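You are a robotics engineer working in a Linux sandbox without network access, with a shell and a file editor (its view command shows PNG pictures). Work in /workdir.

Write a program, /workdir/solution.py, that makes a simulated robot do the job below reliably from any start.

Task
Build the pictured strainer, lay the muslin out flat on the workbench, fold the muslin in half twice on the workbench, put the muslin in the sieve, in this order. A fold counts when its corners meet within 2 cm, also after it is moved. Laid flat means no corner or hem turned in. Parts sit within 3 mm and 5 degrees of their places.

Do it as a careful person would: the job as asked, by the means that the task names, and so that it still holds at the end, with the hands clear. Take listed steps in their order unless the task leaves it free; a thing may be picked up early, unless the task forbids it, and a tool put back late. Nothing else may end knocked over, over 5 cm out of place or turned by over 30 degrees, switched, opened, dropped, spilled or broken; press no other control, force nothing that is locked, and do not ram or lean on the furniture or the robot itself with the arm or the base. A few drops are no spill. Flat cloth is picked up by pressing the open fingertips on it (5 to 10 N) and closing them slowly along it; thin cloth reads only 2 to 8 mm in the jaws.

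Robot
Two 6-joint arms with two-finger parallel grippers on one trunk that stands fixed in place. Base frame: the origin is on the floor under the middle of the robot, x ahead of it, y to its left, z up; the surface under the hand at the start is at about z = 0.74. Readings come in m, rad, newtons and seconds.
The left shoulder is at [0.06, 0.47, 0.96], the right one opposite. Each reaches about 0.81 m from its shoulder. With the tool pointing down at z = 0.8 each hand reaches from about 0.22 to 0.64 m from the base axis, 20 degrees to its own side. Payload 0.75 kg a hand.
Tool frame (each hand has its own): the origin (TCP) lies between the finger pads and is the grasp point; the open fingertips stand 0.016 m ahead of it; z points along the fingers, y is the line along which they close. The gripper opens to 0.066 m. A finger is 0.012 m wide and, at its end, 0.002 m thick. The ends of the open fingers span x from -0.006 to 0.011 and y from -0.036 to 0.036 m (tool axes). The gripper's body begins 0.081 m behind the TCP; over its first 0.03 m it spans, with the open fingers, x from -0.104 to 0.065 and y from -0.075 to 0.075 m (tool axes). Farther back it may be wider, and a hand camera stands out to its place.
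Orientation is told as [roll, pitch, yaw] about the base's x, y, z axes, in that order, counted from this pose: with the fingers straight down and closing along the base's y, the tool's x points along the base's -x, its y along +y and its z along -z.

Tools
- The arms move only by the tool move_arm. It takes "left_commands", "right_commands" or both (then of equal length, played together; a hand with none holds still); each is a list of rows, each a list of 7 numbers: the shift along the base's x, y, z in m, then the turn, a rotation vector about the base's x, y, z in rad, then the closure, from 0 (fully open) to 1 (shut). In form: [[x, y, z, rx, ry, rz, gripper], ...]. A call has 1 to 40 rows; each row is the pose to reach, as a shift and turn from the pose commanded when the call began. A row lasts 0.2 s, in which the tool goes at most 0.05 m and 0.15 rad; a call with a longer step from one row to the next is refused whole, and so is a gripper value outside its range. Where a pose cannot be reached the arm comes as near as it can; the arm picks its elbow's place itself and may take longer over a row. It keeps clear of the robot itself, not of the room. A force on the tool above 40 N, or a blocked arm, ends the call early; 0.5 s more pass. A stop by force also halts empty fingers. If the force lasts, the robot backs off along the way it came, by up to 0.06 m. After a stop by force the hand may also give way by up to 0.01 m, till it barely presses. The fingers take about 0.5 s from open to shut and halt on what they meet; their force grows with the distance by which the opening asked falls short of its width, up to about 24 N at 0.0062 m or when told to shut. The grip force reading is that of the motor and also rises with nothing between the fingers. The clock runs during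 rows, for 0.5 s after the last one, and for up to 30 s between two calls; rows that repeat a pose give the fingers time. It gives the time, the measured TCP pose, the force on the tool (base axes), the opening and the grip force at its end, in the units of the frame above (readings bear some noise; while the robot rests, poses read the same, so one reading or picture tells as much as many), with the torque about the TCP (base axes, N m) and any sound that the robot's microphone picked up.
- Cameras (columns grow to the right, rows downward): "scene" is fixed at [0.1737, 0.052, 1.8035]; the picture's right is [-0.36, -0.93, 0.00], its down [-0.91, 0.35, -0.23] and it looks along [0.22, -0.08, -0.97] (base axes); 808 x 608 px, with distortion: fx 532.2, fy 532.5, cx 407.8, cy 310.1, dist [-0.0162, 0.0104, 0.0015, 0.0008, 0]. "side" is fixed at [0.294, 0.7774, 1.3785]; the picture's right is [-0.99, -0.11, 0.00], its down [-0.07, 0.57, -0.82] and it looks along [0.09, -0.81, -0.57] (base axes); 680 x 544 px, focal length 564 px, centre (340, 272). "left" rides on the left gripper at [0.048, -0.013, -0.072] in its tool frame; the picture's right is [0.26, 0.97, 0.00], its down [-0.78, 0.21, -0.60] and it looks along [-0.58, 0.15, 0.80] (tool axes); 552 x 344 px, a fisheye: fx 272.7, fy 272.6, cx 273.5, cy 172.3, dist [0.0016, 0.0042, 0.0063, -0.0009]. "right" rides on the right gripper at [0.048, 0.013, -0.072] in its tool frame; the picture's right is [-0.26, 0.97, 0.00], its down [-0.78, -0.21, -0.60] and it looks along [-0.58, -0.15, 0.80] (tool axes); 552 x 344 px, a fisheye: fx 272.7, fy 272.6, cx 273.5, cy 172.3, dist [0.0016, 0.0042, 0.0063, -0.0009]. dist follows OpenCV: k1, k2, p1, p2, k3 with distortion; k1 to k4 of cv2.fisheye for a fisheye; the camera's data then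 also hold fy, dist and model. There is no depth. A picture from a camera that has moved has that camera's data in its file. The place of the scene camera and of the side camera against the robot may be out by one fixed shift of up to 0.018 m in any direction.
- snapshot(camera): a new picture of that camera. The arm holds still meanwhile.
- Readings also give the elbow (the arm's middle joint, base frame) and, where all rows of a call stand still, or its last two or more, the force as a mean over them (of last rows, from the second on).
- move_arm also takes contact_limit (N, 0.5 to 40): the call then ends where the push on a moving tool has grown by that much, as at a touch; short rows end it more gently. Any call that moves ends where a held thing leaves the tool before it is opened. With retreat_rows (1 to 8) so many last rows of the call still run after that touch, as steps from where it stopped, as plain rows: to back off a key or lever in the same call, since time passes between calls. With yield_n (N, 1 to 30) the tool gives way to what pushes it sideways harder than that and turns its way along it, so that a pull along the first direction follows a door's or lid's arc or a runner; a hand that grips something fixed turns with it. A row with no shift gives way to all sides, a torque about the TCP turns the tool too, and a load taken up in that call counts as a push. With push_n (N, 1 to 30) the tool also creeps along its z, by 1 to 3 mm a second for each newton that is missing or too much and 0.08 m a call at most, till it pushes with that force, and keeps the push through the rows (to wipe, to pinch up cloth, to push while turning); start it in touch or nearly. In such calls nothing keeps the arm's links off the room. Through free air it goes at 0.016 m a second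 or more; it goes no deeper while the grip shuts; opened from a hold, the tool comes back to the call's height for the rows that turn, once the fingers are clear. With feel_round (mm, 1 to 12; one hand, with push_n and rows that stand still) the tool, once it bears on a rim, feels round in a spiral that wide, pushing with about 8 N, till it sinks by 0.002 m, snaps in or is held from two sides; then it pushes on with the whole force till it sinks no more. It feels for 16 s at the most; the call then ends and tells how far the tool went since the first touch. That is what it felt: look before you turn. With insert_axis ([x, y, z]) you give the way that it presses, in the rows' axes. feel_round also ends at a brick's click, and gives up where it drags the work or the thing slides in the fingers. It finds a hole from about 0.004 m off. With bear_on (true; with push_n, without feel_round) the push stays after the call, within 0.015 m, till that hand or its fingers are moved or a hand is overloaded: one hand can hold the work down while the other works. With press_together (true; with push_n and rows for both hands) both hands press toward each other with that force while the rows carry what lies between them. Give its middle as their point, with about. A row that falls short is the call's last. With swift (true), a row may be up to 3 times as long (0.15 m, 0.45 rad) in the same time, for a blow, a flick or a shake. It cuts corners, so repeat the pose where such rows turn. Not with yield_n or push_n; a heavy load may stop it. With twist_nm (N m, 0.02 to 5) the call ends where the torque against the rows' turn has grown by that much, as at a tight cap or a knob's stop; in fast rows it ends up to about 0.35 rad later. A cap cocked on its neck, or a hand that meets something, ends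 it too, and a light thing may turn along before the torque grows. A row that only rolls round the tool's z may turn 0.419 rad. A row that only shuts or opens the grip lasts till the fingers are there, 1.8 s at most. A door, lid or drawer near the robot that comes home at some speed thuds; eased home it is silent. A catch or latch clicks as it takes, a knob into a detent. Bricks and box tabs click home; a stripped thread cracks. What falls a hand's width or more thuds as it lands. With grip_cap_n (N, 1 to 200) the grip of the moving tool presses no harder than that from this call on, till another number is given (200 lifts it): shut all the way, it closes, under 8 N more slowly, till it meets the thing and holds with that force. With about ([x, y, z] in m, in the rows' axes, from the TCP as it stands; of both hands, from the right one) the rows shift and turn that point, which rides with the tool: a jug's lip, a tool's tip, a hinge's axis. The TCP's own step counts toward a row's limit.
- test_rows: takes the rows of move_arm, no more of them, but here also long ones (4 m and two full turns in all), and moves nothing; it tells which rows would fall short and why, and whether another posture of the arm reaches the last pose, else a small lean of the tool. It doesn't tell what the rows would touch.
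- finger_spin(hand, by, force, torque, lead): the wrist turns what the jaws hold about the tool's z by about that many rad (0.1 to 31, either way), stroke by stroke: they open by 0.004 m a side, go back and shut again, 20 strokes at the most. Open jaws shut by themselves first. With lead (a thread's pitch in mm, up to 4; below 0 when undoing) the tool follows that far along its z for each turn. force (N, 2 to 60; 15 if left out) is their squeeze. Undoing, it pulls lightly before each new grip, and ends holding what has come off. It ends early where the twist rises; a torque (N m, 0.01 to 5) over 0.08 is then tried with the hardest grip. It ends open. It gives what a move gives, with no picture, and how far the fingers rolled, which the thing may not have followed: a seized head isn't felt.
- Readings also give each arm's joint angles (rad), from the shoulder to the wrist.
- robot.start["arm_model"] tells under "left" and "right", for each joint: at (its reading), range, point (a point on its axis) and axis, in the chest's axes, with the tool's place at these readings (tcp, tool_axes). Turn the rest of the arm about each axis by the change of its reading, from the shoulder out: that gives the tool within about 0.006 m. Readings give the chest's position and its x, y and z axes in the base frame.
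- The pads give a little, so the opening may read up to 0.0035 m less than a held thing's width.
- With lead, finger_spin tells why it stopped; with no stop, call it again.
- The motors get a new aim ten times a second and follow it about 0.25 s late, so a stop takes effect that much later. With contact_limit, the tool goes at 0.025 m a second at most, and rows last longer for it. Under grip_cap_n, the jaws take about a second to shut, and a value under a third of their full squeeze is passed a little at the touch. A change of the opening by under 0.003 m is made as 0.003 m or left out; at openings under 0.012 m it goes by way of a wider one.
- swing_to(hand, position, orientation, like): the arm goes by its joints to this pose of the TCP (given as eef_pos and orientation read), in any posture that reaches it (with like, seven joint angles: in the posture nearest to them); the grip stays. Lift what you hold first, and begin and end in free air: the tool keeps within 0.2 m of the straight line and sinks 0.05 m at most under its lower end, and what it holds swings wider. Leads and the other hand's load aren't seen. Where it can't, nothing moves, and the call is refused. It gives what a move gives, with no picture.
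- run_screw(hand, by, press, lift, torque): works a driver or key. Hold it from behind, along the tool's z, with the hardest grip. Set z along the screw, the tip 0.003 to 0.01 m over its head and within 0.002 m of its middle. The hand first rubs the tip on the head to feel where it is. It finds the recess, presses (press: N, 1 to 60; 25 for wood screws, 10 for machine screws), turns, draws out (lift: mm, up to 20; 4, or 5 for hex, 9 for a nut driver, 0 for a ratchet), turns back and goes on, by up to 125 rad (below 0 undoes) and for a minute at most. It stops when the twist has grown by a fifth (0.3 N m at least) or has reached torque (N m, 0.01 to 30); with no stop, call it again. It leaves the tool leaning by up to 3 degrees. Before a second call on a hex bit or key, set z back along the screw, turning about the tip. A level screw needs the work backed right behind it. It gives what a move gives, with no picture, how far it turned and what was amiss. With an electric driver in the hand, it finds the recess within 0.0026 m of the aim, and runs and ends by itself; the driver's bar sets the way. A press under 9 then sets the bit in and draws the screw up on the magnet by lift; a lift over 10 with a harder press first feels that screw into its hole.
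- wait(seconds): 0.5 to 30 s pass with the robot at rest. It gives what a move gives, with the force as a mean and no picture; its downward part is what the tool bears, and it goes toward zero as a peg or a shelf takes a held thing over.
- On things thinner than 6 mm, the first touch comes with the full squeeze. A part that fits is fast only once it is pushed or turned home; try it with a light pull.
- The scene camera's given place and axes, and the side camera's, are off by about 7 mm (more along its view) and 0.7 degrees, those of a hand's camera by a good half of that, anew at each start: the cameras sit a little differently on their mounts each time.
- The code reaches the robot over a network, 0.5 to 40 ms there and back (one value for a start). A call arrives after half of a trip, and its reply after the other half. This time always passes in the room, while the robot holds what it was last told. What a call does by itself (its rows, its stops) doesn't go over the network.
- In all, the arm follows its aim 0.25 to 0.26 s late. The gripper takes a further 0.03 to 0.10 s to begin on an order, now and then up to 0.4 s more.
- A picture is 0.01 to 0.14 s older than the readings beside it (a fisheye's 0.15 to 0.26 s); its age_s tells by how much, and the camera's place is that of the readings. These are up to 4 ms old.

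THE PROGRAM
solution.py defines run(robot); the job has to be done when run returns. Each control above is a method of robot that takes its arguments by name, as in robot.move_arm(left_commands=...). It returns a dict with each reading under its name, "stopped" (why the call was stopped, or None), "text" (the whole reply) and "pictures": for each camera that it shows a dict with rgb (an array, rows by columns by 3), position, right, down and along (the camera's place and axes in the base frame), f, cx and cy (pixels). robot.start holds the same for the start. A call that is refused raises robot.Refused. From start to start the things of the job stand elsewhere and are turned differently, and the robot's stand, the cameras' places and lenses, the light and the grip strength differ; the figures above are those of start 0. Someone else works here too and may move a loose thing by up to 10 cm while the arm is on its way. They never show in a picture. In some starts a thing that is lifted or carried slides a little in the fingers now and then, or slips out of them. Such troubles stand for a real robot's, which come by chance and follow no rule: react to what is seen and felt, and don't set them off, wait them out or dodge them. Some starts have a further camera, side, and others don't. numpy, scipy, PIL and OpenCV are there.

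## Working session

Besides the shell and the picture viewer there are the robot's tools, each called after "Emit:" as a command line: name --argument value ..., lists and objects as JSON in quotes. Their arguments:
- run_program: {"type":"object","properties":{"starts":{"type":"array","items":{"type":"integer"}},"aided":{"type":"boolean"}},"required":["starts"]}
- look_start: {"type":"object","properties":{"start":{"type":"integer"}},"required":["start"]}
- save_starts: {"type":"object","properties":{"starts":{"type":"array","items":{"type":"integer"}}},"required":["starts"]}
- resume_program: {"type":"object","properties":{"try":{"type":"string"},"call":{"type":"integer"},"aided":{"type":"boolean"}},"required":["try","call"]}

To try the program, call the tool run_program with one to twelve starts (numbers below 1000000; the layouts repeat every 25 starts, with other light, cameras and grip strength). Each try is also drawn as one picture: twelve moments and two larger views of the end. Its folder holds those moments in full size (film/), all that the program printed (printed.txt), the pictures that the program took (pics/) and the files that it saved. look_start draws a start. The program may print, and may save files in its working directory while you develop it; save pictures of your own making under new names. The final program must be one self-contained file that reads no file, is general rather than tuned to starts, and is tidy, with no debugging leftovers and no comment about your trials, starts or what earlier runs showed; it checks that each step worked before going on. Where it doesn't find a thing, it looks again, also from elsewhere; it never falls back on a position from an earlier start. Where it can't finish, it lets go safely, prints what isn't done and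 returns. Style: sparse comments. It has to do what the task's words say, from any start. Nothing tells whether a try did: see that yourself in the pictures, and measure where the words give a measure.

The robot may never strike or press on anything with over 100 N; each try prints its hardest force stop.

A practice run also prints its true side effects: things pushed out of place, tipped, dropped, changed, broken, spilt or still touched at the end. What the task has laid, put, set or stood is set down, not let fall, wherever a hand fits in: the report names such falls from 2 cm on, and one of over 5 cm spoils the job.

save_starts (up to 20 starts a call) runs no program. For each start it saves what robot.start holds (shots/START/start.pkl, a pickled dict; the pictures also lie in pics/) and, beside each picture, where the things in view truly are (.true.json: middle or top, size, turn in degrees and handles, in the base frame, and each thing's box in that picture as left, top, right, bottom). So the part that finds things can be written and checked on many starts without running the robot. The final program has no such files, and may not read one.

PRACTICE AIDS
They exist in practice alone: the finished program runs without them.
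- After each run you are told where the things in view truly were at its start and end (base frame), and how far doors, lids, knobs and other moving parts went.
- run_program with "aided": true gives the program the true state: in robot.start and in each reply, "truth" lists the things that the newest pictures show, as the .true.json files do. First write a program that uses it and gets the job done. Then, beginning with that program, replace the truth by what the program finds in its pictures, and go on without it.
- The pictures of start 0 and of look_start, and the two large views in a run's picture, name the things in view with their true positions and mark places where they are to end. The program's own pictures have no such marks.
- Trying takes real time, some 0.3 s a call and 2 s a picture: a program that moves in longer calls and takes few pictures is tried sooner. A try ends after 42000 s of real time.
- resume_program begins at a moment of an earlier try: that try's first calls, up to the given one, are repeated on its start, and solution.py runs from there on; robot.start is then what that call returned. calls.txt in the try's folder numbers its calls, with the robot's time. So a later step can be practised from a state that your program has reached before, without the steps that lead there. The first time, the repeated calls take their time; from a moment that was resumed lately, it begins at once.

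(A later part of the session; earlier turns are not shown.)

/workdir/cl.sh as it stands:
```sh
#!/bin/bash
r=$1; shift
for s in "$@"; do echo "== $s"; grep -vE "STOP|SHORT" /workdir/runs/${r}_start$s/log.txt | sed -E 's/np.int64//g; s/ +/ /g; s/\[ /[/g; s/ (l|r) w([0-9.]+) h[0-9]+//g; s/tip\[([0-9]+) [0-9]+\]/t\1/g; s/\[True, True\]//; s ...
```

```bash
cd /workdir; ./cl.sh 058 25 26 27 30 34 35 | cut -c1-900
```

```text
== 25
built 229;home [-200 -166];strainer 0.76 [51 59] -1
S 247 0.26#83;spread 1;slide 2 [-79 30] 0 miss [1 3];pinch H0 l2.2 t20 s7 r2.2 t37 s5#89;stretch [0, 0, 1, 7] 262;hang [229 208] f 2 5
S 289 0.84 38/4z8 71/74z26 3/5z1 18/19z17 at [0 5]#92;slide 4 [40 -5] 0 miss [3 -1]
S 305 0.96 4/3z9 2/10z5 4/5z1 19/18z17 at [33 -6]#93;relay B;pinch H0 l1.8 t23 s108 r1.8 t12 s-5#97;stretch [1, 9] 236;hang [252 254] f 3 6
S 337 0.89 43/24z38 42/39z22 3/6z3 3/7z1 at [-5 10]#100;slide 4 [13 -10] 0 miss [-2 -1]
S 352 0.88 48/22z37 51/41z14 3/6z1 5/9z1 at [-1 1]#101;relay A;pinch H0 l1.8 t31 s-5 r1.5 t30 s5#105;stretch [0, 5, 11] 254;hang [236 234] f 15 7
S 382 0.88 43/22z39 48/45z25 2/6z1 3/6z1 at [-21 -5]#108;slide 4 [29 5] 0 miss [2 -2]
S 398 0.87 47/22z38 50/37z17 3/6z1 2/7z1 at [3 -3]#109;relay B;pinch H0 l2.0 t31 s108 r2.0 t5 s-5#113;stretch [5, 14] 228;hang [224 251] f 7 10
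S 430 0.75 77/90z44 61/73z2 4/2z1 45/32z2 at [-34 27]#116;slide 4 [42 -27] 0 miss [0 -1]
S 445 0.77 61/17z2 54/48z10 5/3z1 51/35z2 at [-48 -50]#117;slide 2 [56 18] 0 miss [1 2]
S 456 0.68 84/62z2 76/60z10 4/4z1 54/37z2 at [-3 5]#118;spread -1;slide 2 [-20 57] 0 miss [2 2];pinch T0 l1.8 t19 s68 r1.5 t14 s-5#124;stretch [0, 0, 0, 1, 0, 1] 330;hang [234 236] f 8 1
S 505 0.5 126/333z1 79/7z1 19/22z18 89/45z21 at [-189 -114]#127;spread -1;pinch T0 l2.7 t39 s62 r2.2 t11 s-5#132;stretch [7] 198;hang [187 224] f 17 8
S 542 0.48#135;spread 0;pinch T0 r1.8 t22 s-0#138
S 568 0.27#139;spread 1;pinch H0 l0.0 t20 s-45 r1.3 t19 s5#144;pinch H1 l1.3 t14 s-51#146;stretch [1, 2, 6, 16] 251;hang [217 244] f 5 8;SLIP
S 605 0.83 51/32z7 45/29z14 4/26z1 31/32z8 at [-17 15]#149;relay A;pinch H0 l2.0 t23 s-5 r2.0 t28 s5#153;SLIP;FAIL Failure('time') [('run', 2453), ('flatten', 2120), ('dev_state', 2395)];
== 26
built 236;home [-216 -142];strainer 0.55 [50 59] 0
S 253 0.22#85;spread 1;slide 2 [-51 121] 0 miss [0 0];pinch H0 l2.0 t8 s-5 r1.7 t43 s5#91;stretch [1, 6] 247;hang [229 206] f 3 8
S 294 0.72 3/9z1 5/19z25 88/57z7 74/49z9 at [-7 -5]#94;slide 4 [15 -1] 0 miss [0 -1]
S 309 0.92 34/7z5 64/29z-39 7/5z1 10/8z9 at [-19 19]#95;slide 2 [73 -19] 0 miss [1 2]
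S 320 0.86 9/14z7 5/7z1 24/16z1 57/51z9 at [41 1]#96;spread -1;slide 2 [-40 17] 0 miss [2 4];pinch T0 l1.7 t21 s108 r0.3 t40 s-5#102;pinch T1 r1.7 t30 s-5#104;stretch [7] 237;hang [249 222] f 21 7
S 375 0.81 64/86z9 73/107z6 3/8z3 3/5z1 at [-27 26]#107;slide 4 [60 -26] 0 miss [3 -1]
S 390 0.9 23/20z1 36/31z1 3/7z1 5/6z1 at [-10 -32]#108;slide 2 [18 29] 0 miss [2 1]
S 400 0.89 20/18z1 42/37z1 6/3z1 3/5z1 at [2 -15]#109;spread -1;slide 2 [-5 35] 0 miss [0 2];pinch T0 l1.7 t19 s108 r0.6 t24 s-5#115;pinch T1 r1.7 t10 s-5#117;stretch [1, 1, 0, 2, 2, 2] 345;hang [247 242] f 15 1
S 462 0.47#120;spread 0;pinch T0 r1.7 t15 s0#123
S 487 0.27#124;spread 1;pinch H0 l1.1 t18 s-5 r1.4 t8 s5#129;pinch H1 l1.7 t17 s-5#131;stretch [6, 15] 228;hang [243 244] f 12 13
S 522 0.48#134;spread -1;pinch T0 l2.2 t12 s74 r2.2 t26 s7#139;stretch [11] 229;hang [219 232] f 20 13
S 560 0.4#142;spread -1;pinch T0 l9.5 t15 s108 r2.5 t11 s-5#147;stretch [10] 204;hang [236 219] f 10 14
S 594 0.78 5/22z35 15/52z1 78/63z12 57/33z23 at [-2 13]#150;slide 4 [10 -13] 0 miss [3 0]
S 609 0.94 25/6z9 1/5z14 9/15z1 3/2z21 at [-32 -9]#151;slide 2 [40 4] 0 miss [1 0];FAIL Failure('time') [('run', 2453), ('flatten', 2120), ('dev_state', 2395)];
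== 27
built 199;home [-216 -238]
S 201 0.22#73;spread 1;pinch H0 l1.9 t13 s-5 r1.5 t15 s5#78;stretch [1, 4, 11] 236;hang [252 223] f 4 10
S 231 0.86 23/21z4 55/65z14 4/8z1 24/46z1 at [17 10]#81;slide 4 [39 -10] 0 miss [1 -1]
S 246 0.91 7/5z3 7/7z4 6/8z1 580/80z1 at [47 -8]#82;relay B;pinch H0 l1.9 t11 s5 r1.9 t35 s7#86;stretch [3, 6] 239;hang [239 218] f 7 13
S 275 0.85 33/8z9 69/130z1 6/9z1 4/4z8 at [-1 -6]#89;slide 4 [50 6] 0 miss [0 -1]
S 290 0.96 1/5z1 5/6z1 5/9z1 6/6z7 at [45 1]#90;pinch H0 l0.0 t19 s-5 r1.5 t10 s5#94;pinch H1 l2.3 t11 s-5#96;half [11 0] seen [-15 5 -16 -265] off [10 0 1 1]#97;land [-3 4] [0 2];land [-3 8] [0 4];land [-3 9] [0 4];held l [-22 3 -8] [5 7 -1] r [-21 -18 -11] [9 -3 2];RAW1 324 L [23 4] R [14 16] z [6 14 2 1]#106;folded [1 -2 6 -8] [4 0 0 0] [9 2 4 3];slide 4 [23 -12] 0 miss [1 1];IRON1 341 L [18 5] R [19 15] z [7 11 1 1]#108;folded [-9 4 6 3] [3 0 1 6] [4 3 6 7];pinch B0 r2.7 t35 s0#113;hang [439 107] f -4 -10;stub [-2 -3];land [0 5];land [0 5];land [0 4];land [0 3];HELD2 364 [1 -11] [19 7] [34 -44] [26 -67] z [7 13 37 31] gap 75 77#121;FOLD2 368 [1 -11] [16 8] [27 15] [0 -5] z [7 6 15 43] gap 33 43#123;folded [10 6 -7 10] [18 0 0 10] [7 3 4 19];stance [0.4 0.45 0.2 ] 17;slide 2 [-23 -3] 10 miss [1 1];jutted [0 -1] 15#126;brink [-2 -3 15]#127;slide 2 [-6 1] 0 miss [1 2];jutted [0 1] 14#12
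== 30
built 216;home [-192 -182]
S 220 0.21#82;spread 1;pinch H0 l0.0 t11 s-39 r2.2 t35 s5#88;pinch H1 l0.0 t13 s-39#90;pinch H2 l1.5 t11 s-45#92;stretch [-1, 0, 7] 242;hang [233 190] f 9 7
S 270 0.75 58/26z1 83/123z13 29/2z1 7/6z4 at [-4 16]#95;slide 4 [55 -16] 0 miss [1 -1]
S 285 0.95 2/3z8 0/5z1 4/5z1 7/5z4 at [42 -7]#96;pinch H0 l1.8 t17 s-5 r1.8 t6 s5#100;half [2 0] seen [12 12 -3 -259] off [9 -2 7 0]#101;land [1 3] [1 0];land [0 6] [0 1];land [0 8] [0 1];held l [-18 7 -8] [4 4 14] r [-10 -13 -11] [6 -1 0];RAW1 310 L [0 3] R [7 13] z [1 11 2 1]#110;folded [7 2 6 3] [5 0 0 0] [8 4 3 3];slide 4 [5 -20] 0 miss [1 0];IRON1 329 L [1 3] R [9 13] z [1 8 2 1]#112;folded [0 4 6 5] [1 0 0 0] [6 4 3 4];pinch B0 r2.9 t44 s0#117;hang [401 117] f -6 -10;stub [0 -3];land [0 2];land [0 2];land [0 2];land [0 0];HELD2 353 [16 -12] [1 4] [14 -48] [16 -59] z [1 6 24 36] gap 64 71#125;FOLD2 358 [16 -12] [0 4] [4 6] [-3 11] z [1 4 13 11] gap 11 15#127;folded [0 6 8 5] [6 0 0 3] [15 4 4 9];stance [0.6 0.45 0.1 ] 11;slide 2 [-64 12] 15 miss [1 1];jutted [2 0] 14#130;brink [-2 12 37]#131;slide 2 [17 1] 1 miss [1 3];jutted [0 0] 15#132;brink [-2 1 0]#133;slide 2 [-21 -1] -1 miss 
== 34
built 235;home [-208 -142];strainer 0.75 [51 57] 0
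S 253 0.21#86;spread 1;slide 2 [-12 173] 0 miss [1 4];pinch H0 l1.7 t7 s-51 r1.6 t11 s5#92;stretch [0, 1, -1, 1, 0, 0, 0, 0] 354;hang [246 255] f 19 2
S 318 0.25#95;spread -1;pinch T0 l1.8 t13 s108 r3.4 t46 s-5#100;stretch [3, 7] 227;hang [220 134] f 10 8
S 357 0.34#103;spread -1;pinch T0 l1.9 t23 s74 r0.0 t32 s-5#108;pinch T1 r1.4 t22 s-5#110;stretch [0, 1, 0, 0, 1, 4, 8] 336;hang [225 204] f 6 6
S 416 0.39#113;spread 0;pinch T0 r1.9 t11 s0#116
S 450 0.31#117;spread 1;slide 2 [-22 -6] 0 miss [3 4];slide 2 [-10 -7] 0 miss [2 4];pinch H0 l2.3 t10 s-34 r2.0 t46 s5#124;stretch [0, 0, 3, 8] 259;hang [222 119] f -7 6
S 520 0.25#127;spread -1;pinch T0 l1.7 t62 s79 r1.7 t25 s-5#132;stretch [1, 2, 2, 5, 9] 295;hang [147 220] f 12 6
S 564 0.41#135;spread -1;slide 2 [5 -4] 0 miss [-2 3];pinch T0 l1.4 t47 s68 r0.8 t8 s-5#141;pinch T1 r1.9 t10 s-5#143;stretch [4, 10] 216;hang [183 226] f -8 8;FAIL Failure('time') [('run', 2453), ('flatten', 2120), ('dev_state', 2395)];
== 35
built 214;home [-188 -182]
S 217 0.27#75;spread 1;slide 2 [-108 17] 0 miss [2 4];pinch H0 l1.8 t12 s1 r2.2 t5 s5#81;stretch [-1, 4, 14] 250;hang [208 249] f 10 9
S 258 0.95 0/6z6 8/8z2 5/2z1 16/20z17 at [-5 4]#84;slide 4 [13 -4] 0 miss [3 -2]
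S 273 0.96 0/4z5 3/6z1 3/3z1 17/20z17 at [2 -7]#85;relay B;pinch H0 l2.2 t19 s-18 r2.0 t17 s-5#89;stretch [1, 3, 11] 254;hang [242 249] f 7 11
S 305 0.94 0/9z8 12/23z4 3/2z1 0/4z9 at [-9 -9]#92;slide 4 [17 9] 0 miss [2 0]
S 320 0.95 1/7z1 9/20z1 3/4z1 0/3z8 at [-2 -4]#93;pinch H0 l1.6 t7 s-5 r1.6 t7 s5#97;half [0 0] seen [18 -3 18 -275] off [2 4 -3 3]#98;land [2 4] [-3 2];land [0 7] [-3 3];land [-7 10] [-3 6];held l [-26 7 -13] [-3 6 1] r [-29 -22 -11] [-2 3 -6];RAW1 346 L [5 0] R [9 21] z [3 4 2 1]#107;folded [4 3 5 2] [0 0 0 0] [2 3 3 2];slide 4 [2 -2] 0 miss [0 1];IRON1 364 L [5 0] R [10 20] z [3 3 2 1]#109;folded [-3 5 8 3] [0 0 2 0] [2 5 3 3];pinch B0 r2.9 t53 s0#114;hang [392 121] f -8 -8;stub [0 0];land [0 4];land [0 4];land [0 4];land [0 2];HELD2 389 [4 -2] [5 2] [20 -20] [8 -53] z [2 2 33 9] gap 55 56#122;FOLD2 394 [4 -2] [5 2] [10 1] [-2 1] z [1 1 12 27] gap 12 27#124;folded [0 5 3 5] [1 0 0 2] [-2 2 3 10];stance [0.5 0.45 0.2 ] 15;slide 2 [-67 3] 10 miss [0 0];jutted [-2 -5] 15#127;brink [1 -5 20]#128;low [-15 13 -18] tips [-25 -3 25] [-13 -2 9] [-18 -3 -2] [-22 -5 -3];low [-16 -24 -17] tips [-
```

```bash
cd /workdir && ./cl.sh 058 38 40 41 43 46 47 | cut -c1-1300
```

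```text
== 38
built 218;home [-192 -182]
S 222 0.21#80;spread 1;slide 2 [-146 95] 0 miss [1 2];pinch H0 l0.0 t20 s-5 r1.9 t48 s5#86;pinch H1 l1.5 t9 s-5#88;stretch [-1, -1, 4, 11] 252;hang [221 195] f 11 5
S 274 0.77 64/30z8 81/140z1 4/6z1 10/7z14 at [-15 8]#91;slide 4 [48 -8] 0 miss [3 -3]
S 289 0.93 23/16z1 4/7z2 4/6z1 11/12z14 at [20 -12]#92;relay B;pinch H0 l1.9 t15 s-18 r1.5 t21 s-5#96;stretch [3, 3, 13] 257;hang [234 246] f 11 9
S 319 0.85 56/31z24 59/74z26 3/6z1 4/4z1 at [-16 0]#99;slide 4 [24 0] 0 miss [0 0]
S 334 0.96 -1/3z7 5/6z1 3/7z1 4/6z1 at [-2 -5]#100;pinch H0 l2.2 t14 s-5 r1.9 t9 s5#104;half [0 0] seen [-8 -8 4 -280] off [8 0 4 0]#105;land [0 0] [1 0];land [-1 4] [1 1];land [-1 7] [0 3];held l [-22 6 -7] [2 13 0] r [-19 -20 -10] [4 -8 0];RAW1 358 L [9 4] R [13 11] z [3 5 2 1]#114;folded [7 0 4 2] [5 0 0 0] [7 4 2 2];slide 4 [27 1] 0 miss [3 0];IRON1 376 L [7 4] R [14 7] z [3 6 2 1]#116;folded [-2 2 5 2] [2 0 2 0] [7 4 3 3];pinch B0 r2.8 t45 s0#121;hang [397 119] f -8 -6;stub [1 0];land [0 4];land [0 6];land [0 5];land [0 3];HELD2 402 [13 -11] [9 7] [18 -42] [10 -46] z [3 8 16 7] gap 53 53#129;FOLD2 406 [13 -11] [8 7] [8 10] [-2 5] z [3 8 29 31] gap 13 29#131;folded [9 3 4 4] [7 0 0 3] [14 3 4 10];stance [0.3 0.45 0. ] 13;slide 2 [-66 -3] 10 miss [2 2];jutted [-2 -2] 15#134;brink [-1 -1 9]#135;slide 2 [-13 1] -1 miss [0 1];jutted [-2 -1] 14#136;brink [-1 5 24]#137;low [-14 13 -21] tips [-38 -22 11] [-29 -15 12] [-24 -18 -10] [-22 -25 -17];low [-14 -24 -21] tips [-41 -57 -2] [-32 -28 7] [-28 -34 -13] [-23 -41 -18];scooped 2.8 [-42 -17 -9] [-22 -12 17] [-26 1 1] [-22 -4 -12]#140;UP 463 [-47 -67] [4 5] [24 -1] [5 -24] z [376 390 399 397] gap 30 33#141;DOWN 470 [114 216] [-1 -3] [-1 -16] [-21 -11] z [153 166 173 150] gap 24 31#144;END 475 [-77 33] [2 16] [0 19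] [-18 -14] z [144 14
== 40
built 215;home [-216 -142];strainer 0.61 [49 50] 1
S 232 0.23#77;spread 1;slide 2 [-185 89] 0 miss [1 2];pinch H0 l0.3 t20 s1 r1.8 t63 s5#83;pinch H1 l2.1 t6 s7#85;stretch [1, -1, 2, 2, 7] 285;hang [249 181] f 16 4
S 288 0.73 69/30z10 96/93z18 4/8z1 5/0z1 at [-14 -5]#88;spread -1;pinch T0 l1.8 t12 s-18 r1.5 t22 s-5#93;stretch [2, 11] 236;hang [227 235] f -10 8
S 314 0.61 94/123z1 65/75z2 4/10z1 97/96z1 at [-74 -9]#96;slide 4 [82 -20] 0 miss [2 1]
S 329 0.75 68/31z4 2/4z6 3/8z1 94/92z1 at [9 -23]#97;spread -1;slide 2 [-11 46] 0 miss [2 -1];pinch T0 l1.8 t23 s108 r9.0 t15 s-5#103;stretch [0, 0, 0, -1, -1, 1, 2] 346;hang [239 243] f 18 5
S 378 0.5 126/300z1 92/18z1 13/8z1 82/10z11 at [-185 -191]#106;spread 0;pinch T0 r1.8 t16 s0#109
S 405 0.38#110;spread 1;pinch H0 l0.0 t13 s-20 r1.5 t18 s5#115;pinch H1 l2.1 t18 s-20#117;SLIP
S 449 0.29#118;spread -1;pinch T0 l1.8 t23 s5 r2.1 t7 s-5#123;stretch [2, 4, 1, 0, 0, 1, 9] 260;hang [204 232] f -7 5
S 484 0.65 84/102z7 60/61z7 4/13z1 86/103z4 at [-68 -18]#126;slide 4 [76 -10] 0 miss [1 0]
S 498 0.79 46/15z1 12/7z7 6/12z1 87/101z4 at [4 -28]#127;slide 2 [4 1] 0 miss [2 1]
S 508 0.79 45/17z1 20/11z7 6/13z1 87/101z4 at [5 -27]#128;spread -1;slide 2 [-8 43] 0 miss [1 1];pinch T0 l2.1 t19 s85 r1.8 t16 s-5#134;stretch [0, -1, 0, 0, 1, 1, 3] 348;hang [255 237] f 18 4
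S 562 0.46#137;spread 0;pinch T0 r1.5 t26 s-0#140
S 592 0.38#141;spread 1;slide 2 [-15 15] 0 miss [2 0];pinch H0 l3.0 t14 s-5 r2.1 t15 s5#147;SLIP;FAIL Failure('time') [('run', 2453), ('flatten', 2120), ('dev_state', 2395)];
== 41
built 207;home [-216 -210]
S 210 0.21#76;spread 1;slide 2 [-143 85] 0 miss [2 4];pinch H0 l2.4 t7 s-5 r9.2 t16 s5#82;stretch [2, 1, 1, 0] 288;hang [205 236] f 6 7
S 254 0.4#85;spread -1;pinch T0 l2.7 t18 s5 r2.3 t25 s-5#90;stretch [3, 11] 236;hang [200 236] f 2 10
S 287 0.81 74/110z8 61/58z2 2/8z4 14/9z14 at [-54 -5]#93;slide 4 [62 5] 0 miss [3 1]
S 302 0.86 35/20z1 45/34z3 1/8z4 13/8z14 at [-32 -41]#94;slide 2 [40 41] 0 miss [1 2]
S 314 0.77 53/48z1 76/51z3 17/5z3 5/13z14 at [3 15]#96;relay A;pinch H0 l2.2 t24 s-5 r1.2 t9 s5#100;SLIP
S 344 0.36#101;spread -1;pinch T0 l1.8 t15 s5 r2.7 t39 s-5#106;stretch [3, 11] 238;hang [233 80] f 8 12
S 380 0.38#109;spread 0;pinch T0 r1.8 t15 s0#112
S 404 0.34#113;spread 1;pinch H0 l1.9 t17 s-5 r2.1 t17 s5#118;stretch [1, 7] 223;hang [251 200] f 10 11
S 432 0.81 53/73z4 66/88z5 30/50z5 7/4z1 at [-16 43]#121;slide 4 [50 -43] 0 miss [4 0]
S 446 0.89 24/52z27 0/6z5 35/63z1 6/3z1 at [5 -23]#122;relay A;pinch H0 l1.9 t13 s-5 r1.4 t11 s5#126;stretch [-1, 6, 8] 257;hang [265 251] f 11 8
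S 474 0.87 49/32z13 46/28z5 13/32z6 12/44z1 at [-23 -7]#129;slide 4 [31 7] 0 miss [2 1]
S 489 0.82 6/6z11 8/5z4 53/33z11 66/84z11 at [5 -24]#130;relay B;pinch H0 l2.1 t15 s5 r2.7 t36 s-5#134;stretch [7] 213;hang [256 227] f 11 15
S 516 0.9 6/2z4 46/103z8 21/21z1 7/6z1 at [-4 12]#137;slide 4 [45 -12] 0 miss [2 -1]
S 531 0.93 8/7z4 5/7z1 20/19z1 10/8z1 at [4 -29]#138;relay A;pinch H0 l1.5 t19 s-5 r1.8 t4 s5#142;stretch [0, 9] 242;hang [256 246] f 6 10
S 558 0.97 5/1z3 2/8z17 18/18z1 7/5z1 at [-3 9]#145;slide 4 [11 -9] 0 miss [2 -2]
S 572 0.95 3/1z3 7/7z3 20/17z1 7/7z1 at [-18 -26]#146;slide 2 [26 26] 0 miss [1 0]
S 582 0.94 5/4z3 12/12z3 20/18z1 6/6z1 at [-3 -16]#147;spread -1;pinch T0 l1.3 t16 s5 r2.0 t23 s-5#152;stretch [-1, 0, 1, 1] 290;hang [261 239] f 12 5;FAIL Failure('time') [('run', 2453), ('flatten', 2120), ('dev_state', 2395)];
== 43
built 211;home [-192 -182];strainer 0.66 [52 58] -1
S 229 0.27#79;spread 1;slide 2 [-161 15] 0 miss [3 3];pinch H0 l1.8 t12 s-5 r2.0 t32 s5#85;stretch [5, 11] 215;hang [229 206] f 16 7
S 272 0.81 41/18z3 73/105z16 7/2z1 7/7z6 at [9 28]#88;slide 4 [39 -28] 0 miss [3 -1]
S 287 0.92 12/11z2 16/17z10 5/2z1 7/6z6 at [34 -5]#89;relay B;pinch H0 l2.0 t16 s108 r1.6 t15 s-5#93;stretch [0, 3, 12] 256;hang [258 249] f 12 5
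S 321 0.97 2/3z21 10/21z9 3/6z2 1/7z1 at [13 1]#96;slide 4 [-5 -1] 0 miss [2 -1]
S 336 0.95 0/2z8 10/22z7 3/6z2 2/8z1 at [-6 -10]#97;pinch H0 l2.3 t18 s-5 r1.9 t25 s5#101;half [0 0] seen [3 -3 7 -275] off [5 3 4 3]#102;land [-1 2] [2 1];land [-2 0] [3 1];land [-5 2] [3 1];held l [-16 18 -11] [4 19 -1] r [-27 -20 -11] [1 9 23];RAW1 362 L [7 1] R [-1 19] z [4 13 10 1]#111;folded [4 5 7 1] [0 0 0 0] [2 0 3 2];slide 4 [8 1] 0 miss [3 1];IRON1 380 L [2 3] R [4 15] z [1 7 4 1]#113;folded [0 4 7 3] [0 0 0 0] [4 4 3 3];pinch B0 r3.3 t53 s0#118;hang [392 126] f -9 -6;stub [-1 -2];land [0 3];land [0 4];land [0 4];land [0 1];HELD2 406 [11 1] [3 3] [8 -47] [13 -57] z [1 7 24 9] gap 60 60#126;FOLD2 410 [11 1] [3 3] [3 -28] [3 -46] z [1 7 20 5] gap 49 49#128;folded [-3 7 -6 1] [0 0 0 0] [4 3 2 2];stance [0.4 0.45 0.25] 18;slide 2 [-66 6] 13 miss [0 0];jutted [-3 -4] 15#131;brink [-2 1 11]#132;slide 2 [-10 4] 0 miss [0 1];jutted [-4 -3] 14#133;brink [-1 4 22]#134;low [-18 12 -17] tips [-24 -55 1] [-23 -42 6] [-30 -6 -10] [-29 -11 -15];low [-18 -24 -16] tips [-17 -101 7] [-18 -88 10] [-36 -55 -7] [-33 -61 -16];scooped 1.3 [-15 -63 -11] [-18 -49 -9] [-29 -14 -29] [-26 -21 -36]#137;SLIP lead;
== 46
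built 215;home [-192 -182]
S 219 0.22#80;spread 1;slide 2 [-119 20] 0 miss [1 3];pinch H0 l2.1 t3 s-16 r3.0 t32 s5#86;stretch [0, 2, 7] 242;hang [232 191] f 16 3
S 261 0.8 53/16z10 75/125z1 5/5z1 6/4z1 at [-14 8]#89;slide 4 [43 -8] 0 miss [1 1]
S 276 0.89 21/18z1 36/30z2 5/5z1 8/4z1 at [-17 -35]#90;relay B;pinch H0 l1.8 t17 s108 r1.8 t4 s-5#94;stretch [2, 6] 234;hang [240 250] f 11 10
S 314 0.94 8/20z35 2/18z9 4/8z1 8/9z1 at [-26 28]#98;slide 4 [34 -28] 0 miss [0 -1]
S 329 0.96 3/0z11 11/19z8 2/10z1 6/7z1 at [-8 -9]#99;pinch H0 l1.5 t16 s-5 r0.0 t11 s5#103;pinch H1 r1.8 t5 s5#105;half [41 0] seen [23 9 8 -263] off [15 -3 5 0]#106;half [42 0] seen [20 3 11 -269] off [14 -3 5 1]#107;half [42 0] seen [21 5 11 -267] off [15 -3 5 0]#108;land [1 1] [0 -3];land [4 1] [0 -3];land [4 1] [0 -3];held l [-9 7 5] [2 11 10] r [-32 -20 -11] [4 0 -1];RAW1 378 L [10 1] R [23 23] z [10 10 7 1]#117;folded [-2 3 13 5] [0 0 0 0] [4 3 7 5];slide 4 [-1 -8] 0 miss [1 0];IRON1 398 L [9 0] R [23 22] z [10 11 7 1]#119;folded [-2 5 9 6] [0 0 1 1] [3 3 10 4];pinch B0 r7.8 t34 s0#124;hang [625 182] f -8 -7;stub [-1 -2];land [0 0];land [0 -1];land [0 -1];land [0 -2];HELD2 422 [14 -6] [10 1] [31 -41] [-41 -166] z [10 12 19 3] gap 175 175#132;FOLD2 426 [14 -6] [11 1] [33 -20] [-41 -166] z [10 13 23 3] gap 175 175#134;folded [77 22 7 4] [0 31 0 0] [5 3 3 3];SLIP folded
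S 427 0.35#136;spread 0;pinch T0 r2.4 t117 s0#139
S 454 0.25#140;spread -1;pinch T0 l2.4 t80 s-12 r2.1 t49 s-5#145;stretch [19] 159;hang [151 229] f -3 14
S 489 0.34#149;spread -1;pinch T0 l3.0 t85 s68 r2.1 t24 s-5#155;stretch [12] 192;hang [141 232] f 7 7
S 544 0.27#159;spread 0;pinch T0 r2.4 t51 s-0#163
S 572 0.25#164;spread 1;pinch H0 l10.2 t87 s-5 r1.8 t57 s5#169;stretch [4, 1, 9] 242;hang [201 201] f 13 4;FAIL Failure('time') [('run', 2453), ('flatten', 2120), ('dev_state', 2395)];
== 47
built 223;home [-216 -158];strainer 0.65 [51 58] 1
S 241 0.36#76;spread 1;slide 2 [-129 84] 0 miss [4 4];pinch H0 l1.8 t8 s-5 r1.8 t3 s5#82;stretch [2, 5, 15] 248;hang [221 248] f 13 10
S 286 0.88 29/20z3 12/17z1 5/4z1 38/60z1 at [-10 -9]#85;slide 4 [18 9] 0 miss [2 1]
S 300 0.93 4/2z2 7/12z1 5/3z1 19/45z2 at [2 3]#86;relay B;pinch H0 l1.9 t2 s74 r1.8 t17 s-5#90;stretch [4, 9] 235;hang [246 237] f 0 9
S 334 0.94 4/3z14 34/81z1 4/3z3 9/9z10 at [-19 -3]#93;slide 4 [27 3] 0 miss [1 0]
S 349 0.95 9/9z14 9/18z17 2/1z3 9/8z10 at [-3 1]#94;pinch H0 l2.7 t3 s-5 r1.9 t17 s-18#98;half [3 0] seen [13 -9 23 -282] off [8 3 0 5]#99;land [-1 6] [0 5];land [-1 9] [-1 7];land [-2 9] [0 5];held l [-25 9 -11] [-1 -2 4] r [-31 -14 -13] [-15 -8 0];RAW1 375 L [19 -12] R [9 19] z [1 12 5 1]#108;folded [3 0 12 7] [2 0 0 0] [6 4 5 3];slide 4 [-1 5] 0 miss [0 0];IRON1 392 L [17 -12] R [-1 13] z [1 14 11 1]#110;folded [-4 3 6 6] [0 0 0 1] [4 6 4 4];pinch B0 r2.1 t53 s0#115;hang [377 120] f -10 -7;stub [0 -2];land [-1 6];land [-1 6];land [0 5];land [0 4];HELD2 417 [15 -4] [15 -13] [6 2] [21 -59] z [1 13 32 33] gap 63 70#123;FOLD2 422 [14 -4] [17 -10] [2 10] [13 -9] z [1 13 2 39] gap 26 43#125;folded [2 5 11 6] [1 0 0 3] [8 3 5 7];stance [0.5 0.45 0.1 ] 12;slide 2 [-47 5] 11 miss [1 2];jutted [1 -2] 14#128;brink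 [-1 5 16]#129;slide 2 [-5 2] 0 miss [2 2];jutted [1 -1] 14#130;brink [0 6 9]#131;slide 2 [-12 1] 0 miss [0 0];jutted [-5 -5] 15#132;brink [0 10 39]#133;slide 2 [17 4] -1 miss [0 2];jutted [-2 -4] 15#134;brink [0 4 15]#135;low [-13 14 -20] tips [-20 -7 19] [-21 -4 -4] [-5 -20 10] [-17 -15 -9];low [-13 -23 -20] tips [-20 -8 20] [-21 -18 -3] [-5 -20 10] [-16 -17 -8];scooped 8.3 [5 19 39] [-8 23 34] [10 14 14] [-4 12 12]#138;UP 526 [-7 -38] [12 5] [4 23] [16 23] z [379 369 391 389]
```

```bash
cd /workdir && for s in 27 30 35 38 47; do echo "== $s"; sed -n '/^FOLD2/,$p' runs/058_start$s/log.txt | grep -v "slide\|jutted\|stance\|folded" | sed -E 's/ +/ /g; s/\[ /[/g' | tr '\n' ';' | cut -c1-1000; echo; done; cat tags.py; python3 tags.py 4 .7 058_start27,058_start30,058_start35,058_start38,058_start43,058_start47 inspect
```

```text
== 27
FOLD2 368 [1 -11] [16 8] [27 15] [0 -5] z [7 6 15 43] gap 33 43 # 123; brink [-2 -3 15] # 127; brink [-2 6 42] # 129; brink [-2 -6 -2] # 131; brink [-3 9 4] # 133;SLIP jut;

== 30
FOLD2 358 [16 -12] [0 4] [4 6] [-3 11] z [1 4 13 11] gap 11 15 # 127; brink [-2 12 37] # 131; brink [-2 1 0] # 133; brink [-2 8 36] # 135; brink [-2 9 36] # 137;SLIP jut;

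== 35
FOLD2 394 [4 -2] [5 2] [10 1] [-2 1] z [1 1 12 27] gap 12 27 # 124; brink [1 -5 20] # 128; low [-15 13 -18] tips [-25 -3 25] [-13 -2 9] [-18 -3 -2] [-22 -5 -3]; low [-16 -24 -17] tips [-23 -6 29] [-12 -4 12] [-18 -13 1] [-17 -16 -5]; scooped 3.0 [4 11 9] [12 26 23] [-5 16 23] [4 12 6] # 131;UP 428 [-36 -50] [0 9] [9 23] [3 1] z [371 388 376 373] gap 24 25 # 132;DOWN 435 [145 213] [-5 -1] [15 5] [0 -2] z [163 182 181 164] gap 21 24 # 135;END 440 [-52 59] [-1 13] [14 6] [1 -14] z [146 157 163 163] gap 27 28 # 137;

== 38
FOLD2 406 [13 -11] [8 7] [8 10] [-2 5] z [3 8 29 31] gap 13 29 # 131; brink [-1 -1 9] # 135; brink [-1 5 24] # 137; low [-14 13 -21] tips [-38 -22 11] [-29 -15 12] [-24 -18 -10] [-22 -25 -17]; low [-14 -24 -21] tips [-41 -57 -2] [-32 -28 7] [-28 -34 -13] [-23 -41 -18]; scooped 2.8 [-42 -17 -9] [-22 -12 17] [-26 1 1] [-22 -4 -12] # 140;UP 463 [-47 -67] [4 5] [24 -1] [5 -24] z [376 390 399 397] gap 30 33 # 141;DOWN 470 [114 216] [-1 -3] [-1 -16] [-21 -11] z [153 166 173 150] gap 24 31 # 144;END 475 [-77 33] [2 16] [0 19] [-18 -14] z [144 144 159 147] gap 38 40 # 146;

== 47
FOLD2 422 [14 -4] [17 -10] [2 10] [13 -9] z [1 13 2 39] gap 26 43 # 125; brink [-1 5 16] # 129; brink [0 6 9] # 131; brink [0 10 39] # 133; brink [0 4 15] # 135; low [-13 14 -20] tips [-20 -7 19] [-21 -4 -4] [-5 -20 10] [-17 -15 -9]; low [-13 -23 -20] tips [-20 -8 20] [-21 -18 -3] [-5 -20 10] [-16 -17 -8]; scooped 8.3 [5 19 39] [-8 23 34] [10 14 14] [-4 12 12] # 138;UP 526 [-7 -38] [12 5] [4 23] [16 23] z [379 369 391 389] gap 28 30 # 139;DOWN 533 [215 251] [16 1] [4 3] [11 -5] z [166 163 194 192] gap 16 33 # 142;END 538 [-65 60] [15 -5] [-2 12] [3 4] z [144 156 155 163] gap 24 24 # 144;

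import sys,glob
from devlib import *
# tags.py cols scale run tag,tag [zoom]
cols=int(sys.argv[1]);sc=float(sys.argv[2]);tags=sys.argv[4].split(',');ims=[];lab=[];zoom=len(sys.argv)>5
for run in sys.argv[3].split(','):
  for k in range(1,len(glob.glob(f'/workdir/runs/{run}/snap*.pkl'))+1):
    cam,tag,_,_=pickle.load(open(f'/workdir/runs/{run}/snap{k:03d}.pkl','rb'))
    if not any(t in cam+':'+tag for t in tags): continue
    v=vw(run,k);im=v.rgb[...,::-1].copy();m=muslin(v.truth)
    if v.cam in('left','right'):
        im=im[::-1,::-1].copy()
        if zoom: im=cv2.resize(im[150:322,138:414],(552,344),interpolation=cv2.INTER_CUBIC)
    elif m:
        u=v.project(np.array(m['centre']));w,h=(368,230) if v.cam=='side' else (184,115) if zoom else (276,172)
        x,y=int(np.clip(u[0]-w/2,0,v.w-w)),int(np.clip(u[1]-h/2,0,v.h-h));im=cv2.resize(im[y:y+h,x:x+w],(552,344),interpolation=cv2.INTER_CUBIC)
    else: im=cv2.resize(im,(552,344))
    ims.append(im);lab.append(f'{run[9:]} {k} {v.cam} {v.tag}')
sheet(ims,cols,'/workdir/v/a.png',sc,lab)
```

View /workdir/v/a.png

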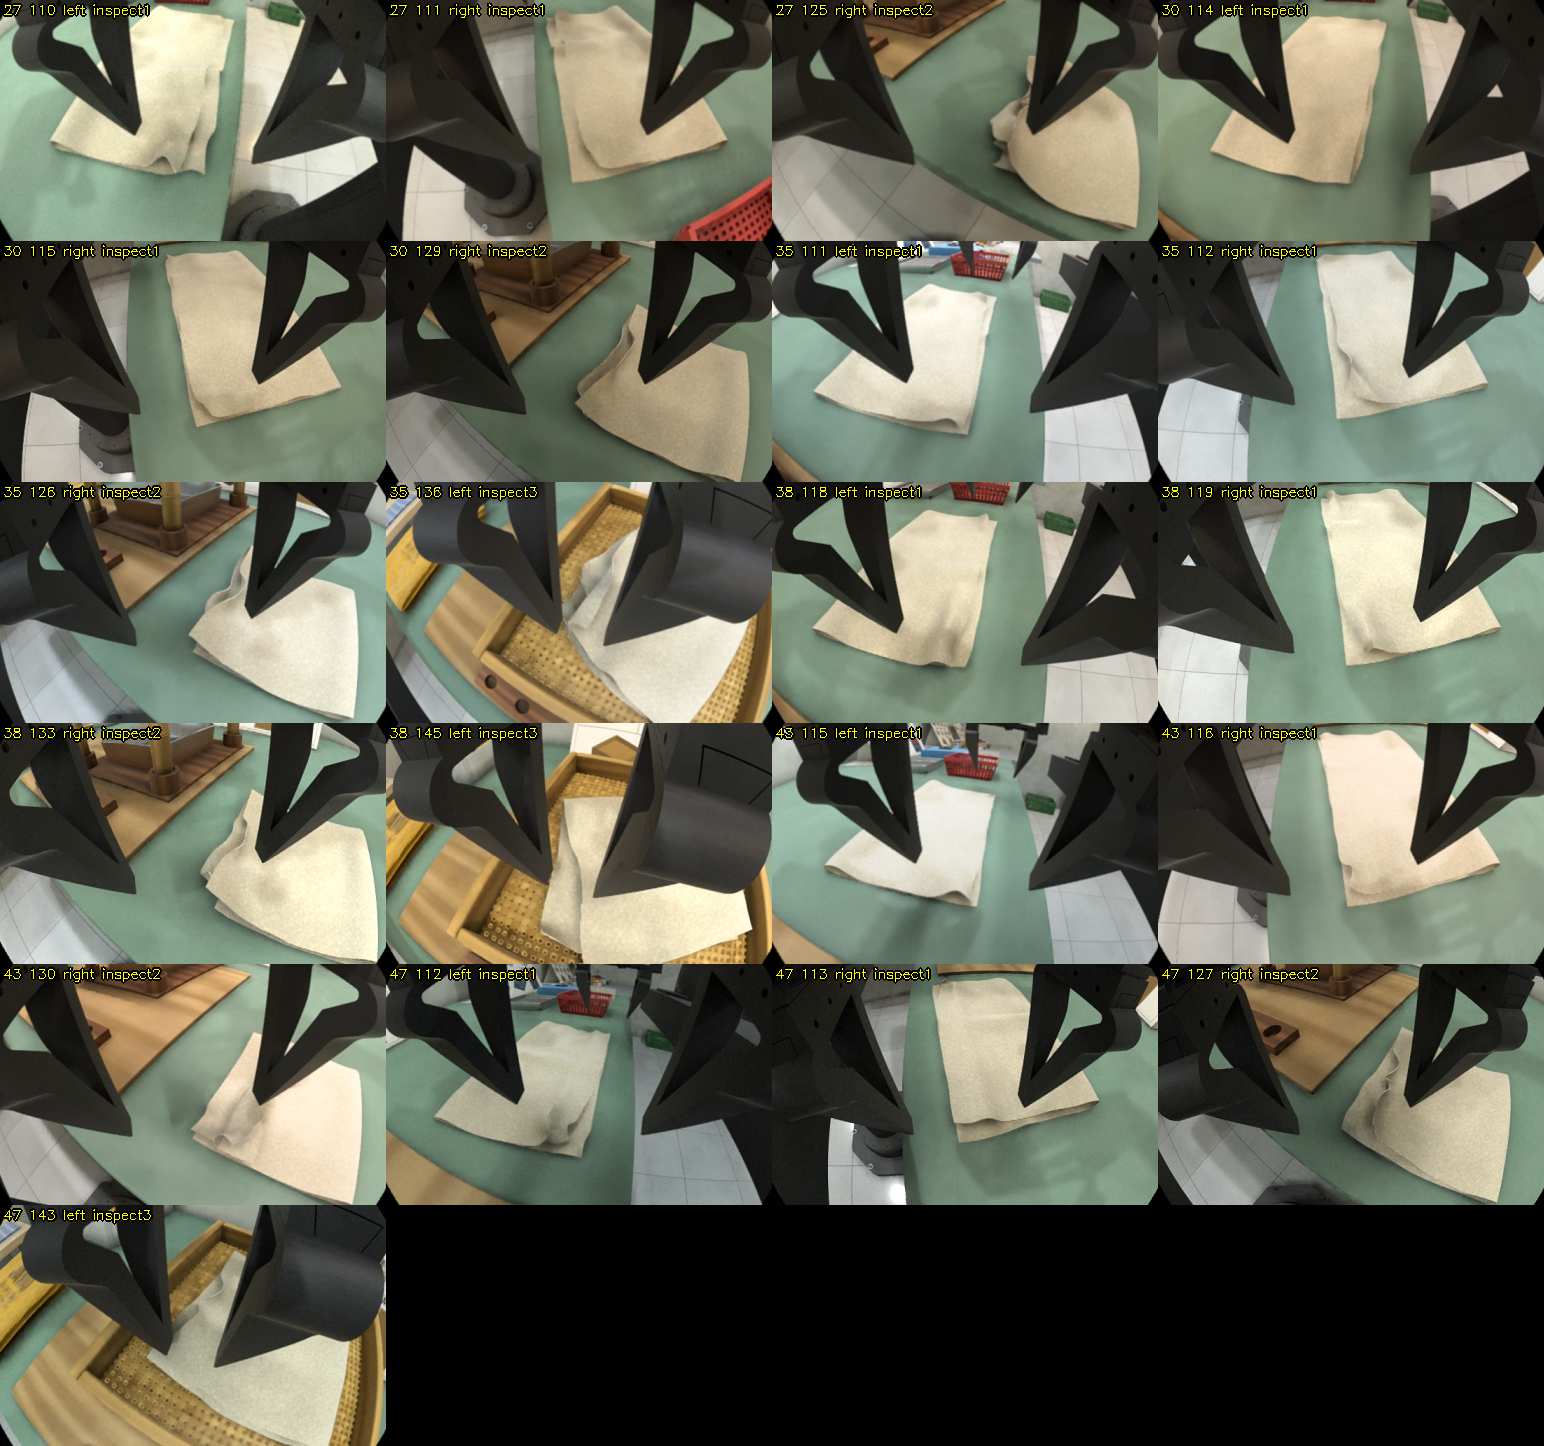

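```bash
cd /workdir && python3 tags.py 7 .42 058_start25,058_start26,058_start41,058_start40,058_start34 state
```

```text
(no output)
```

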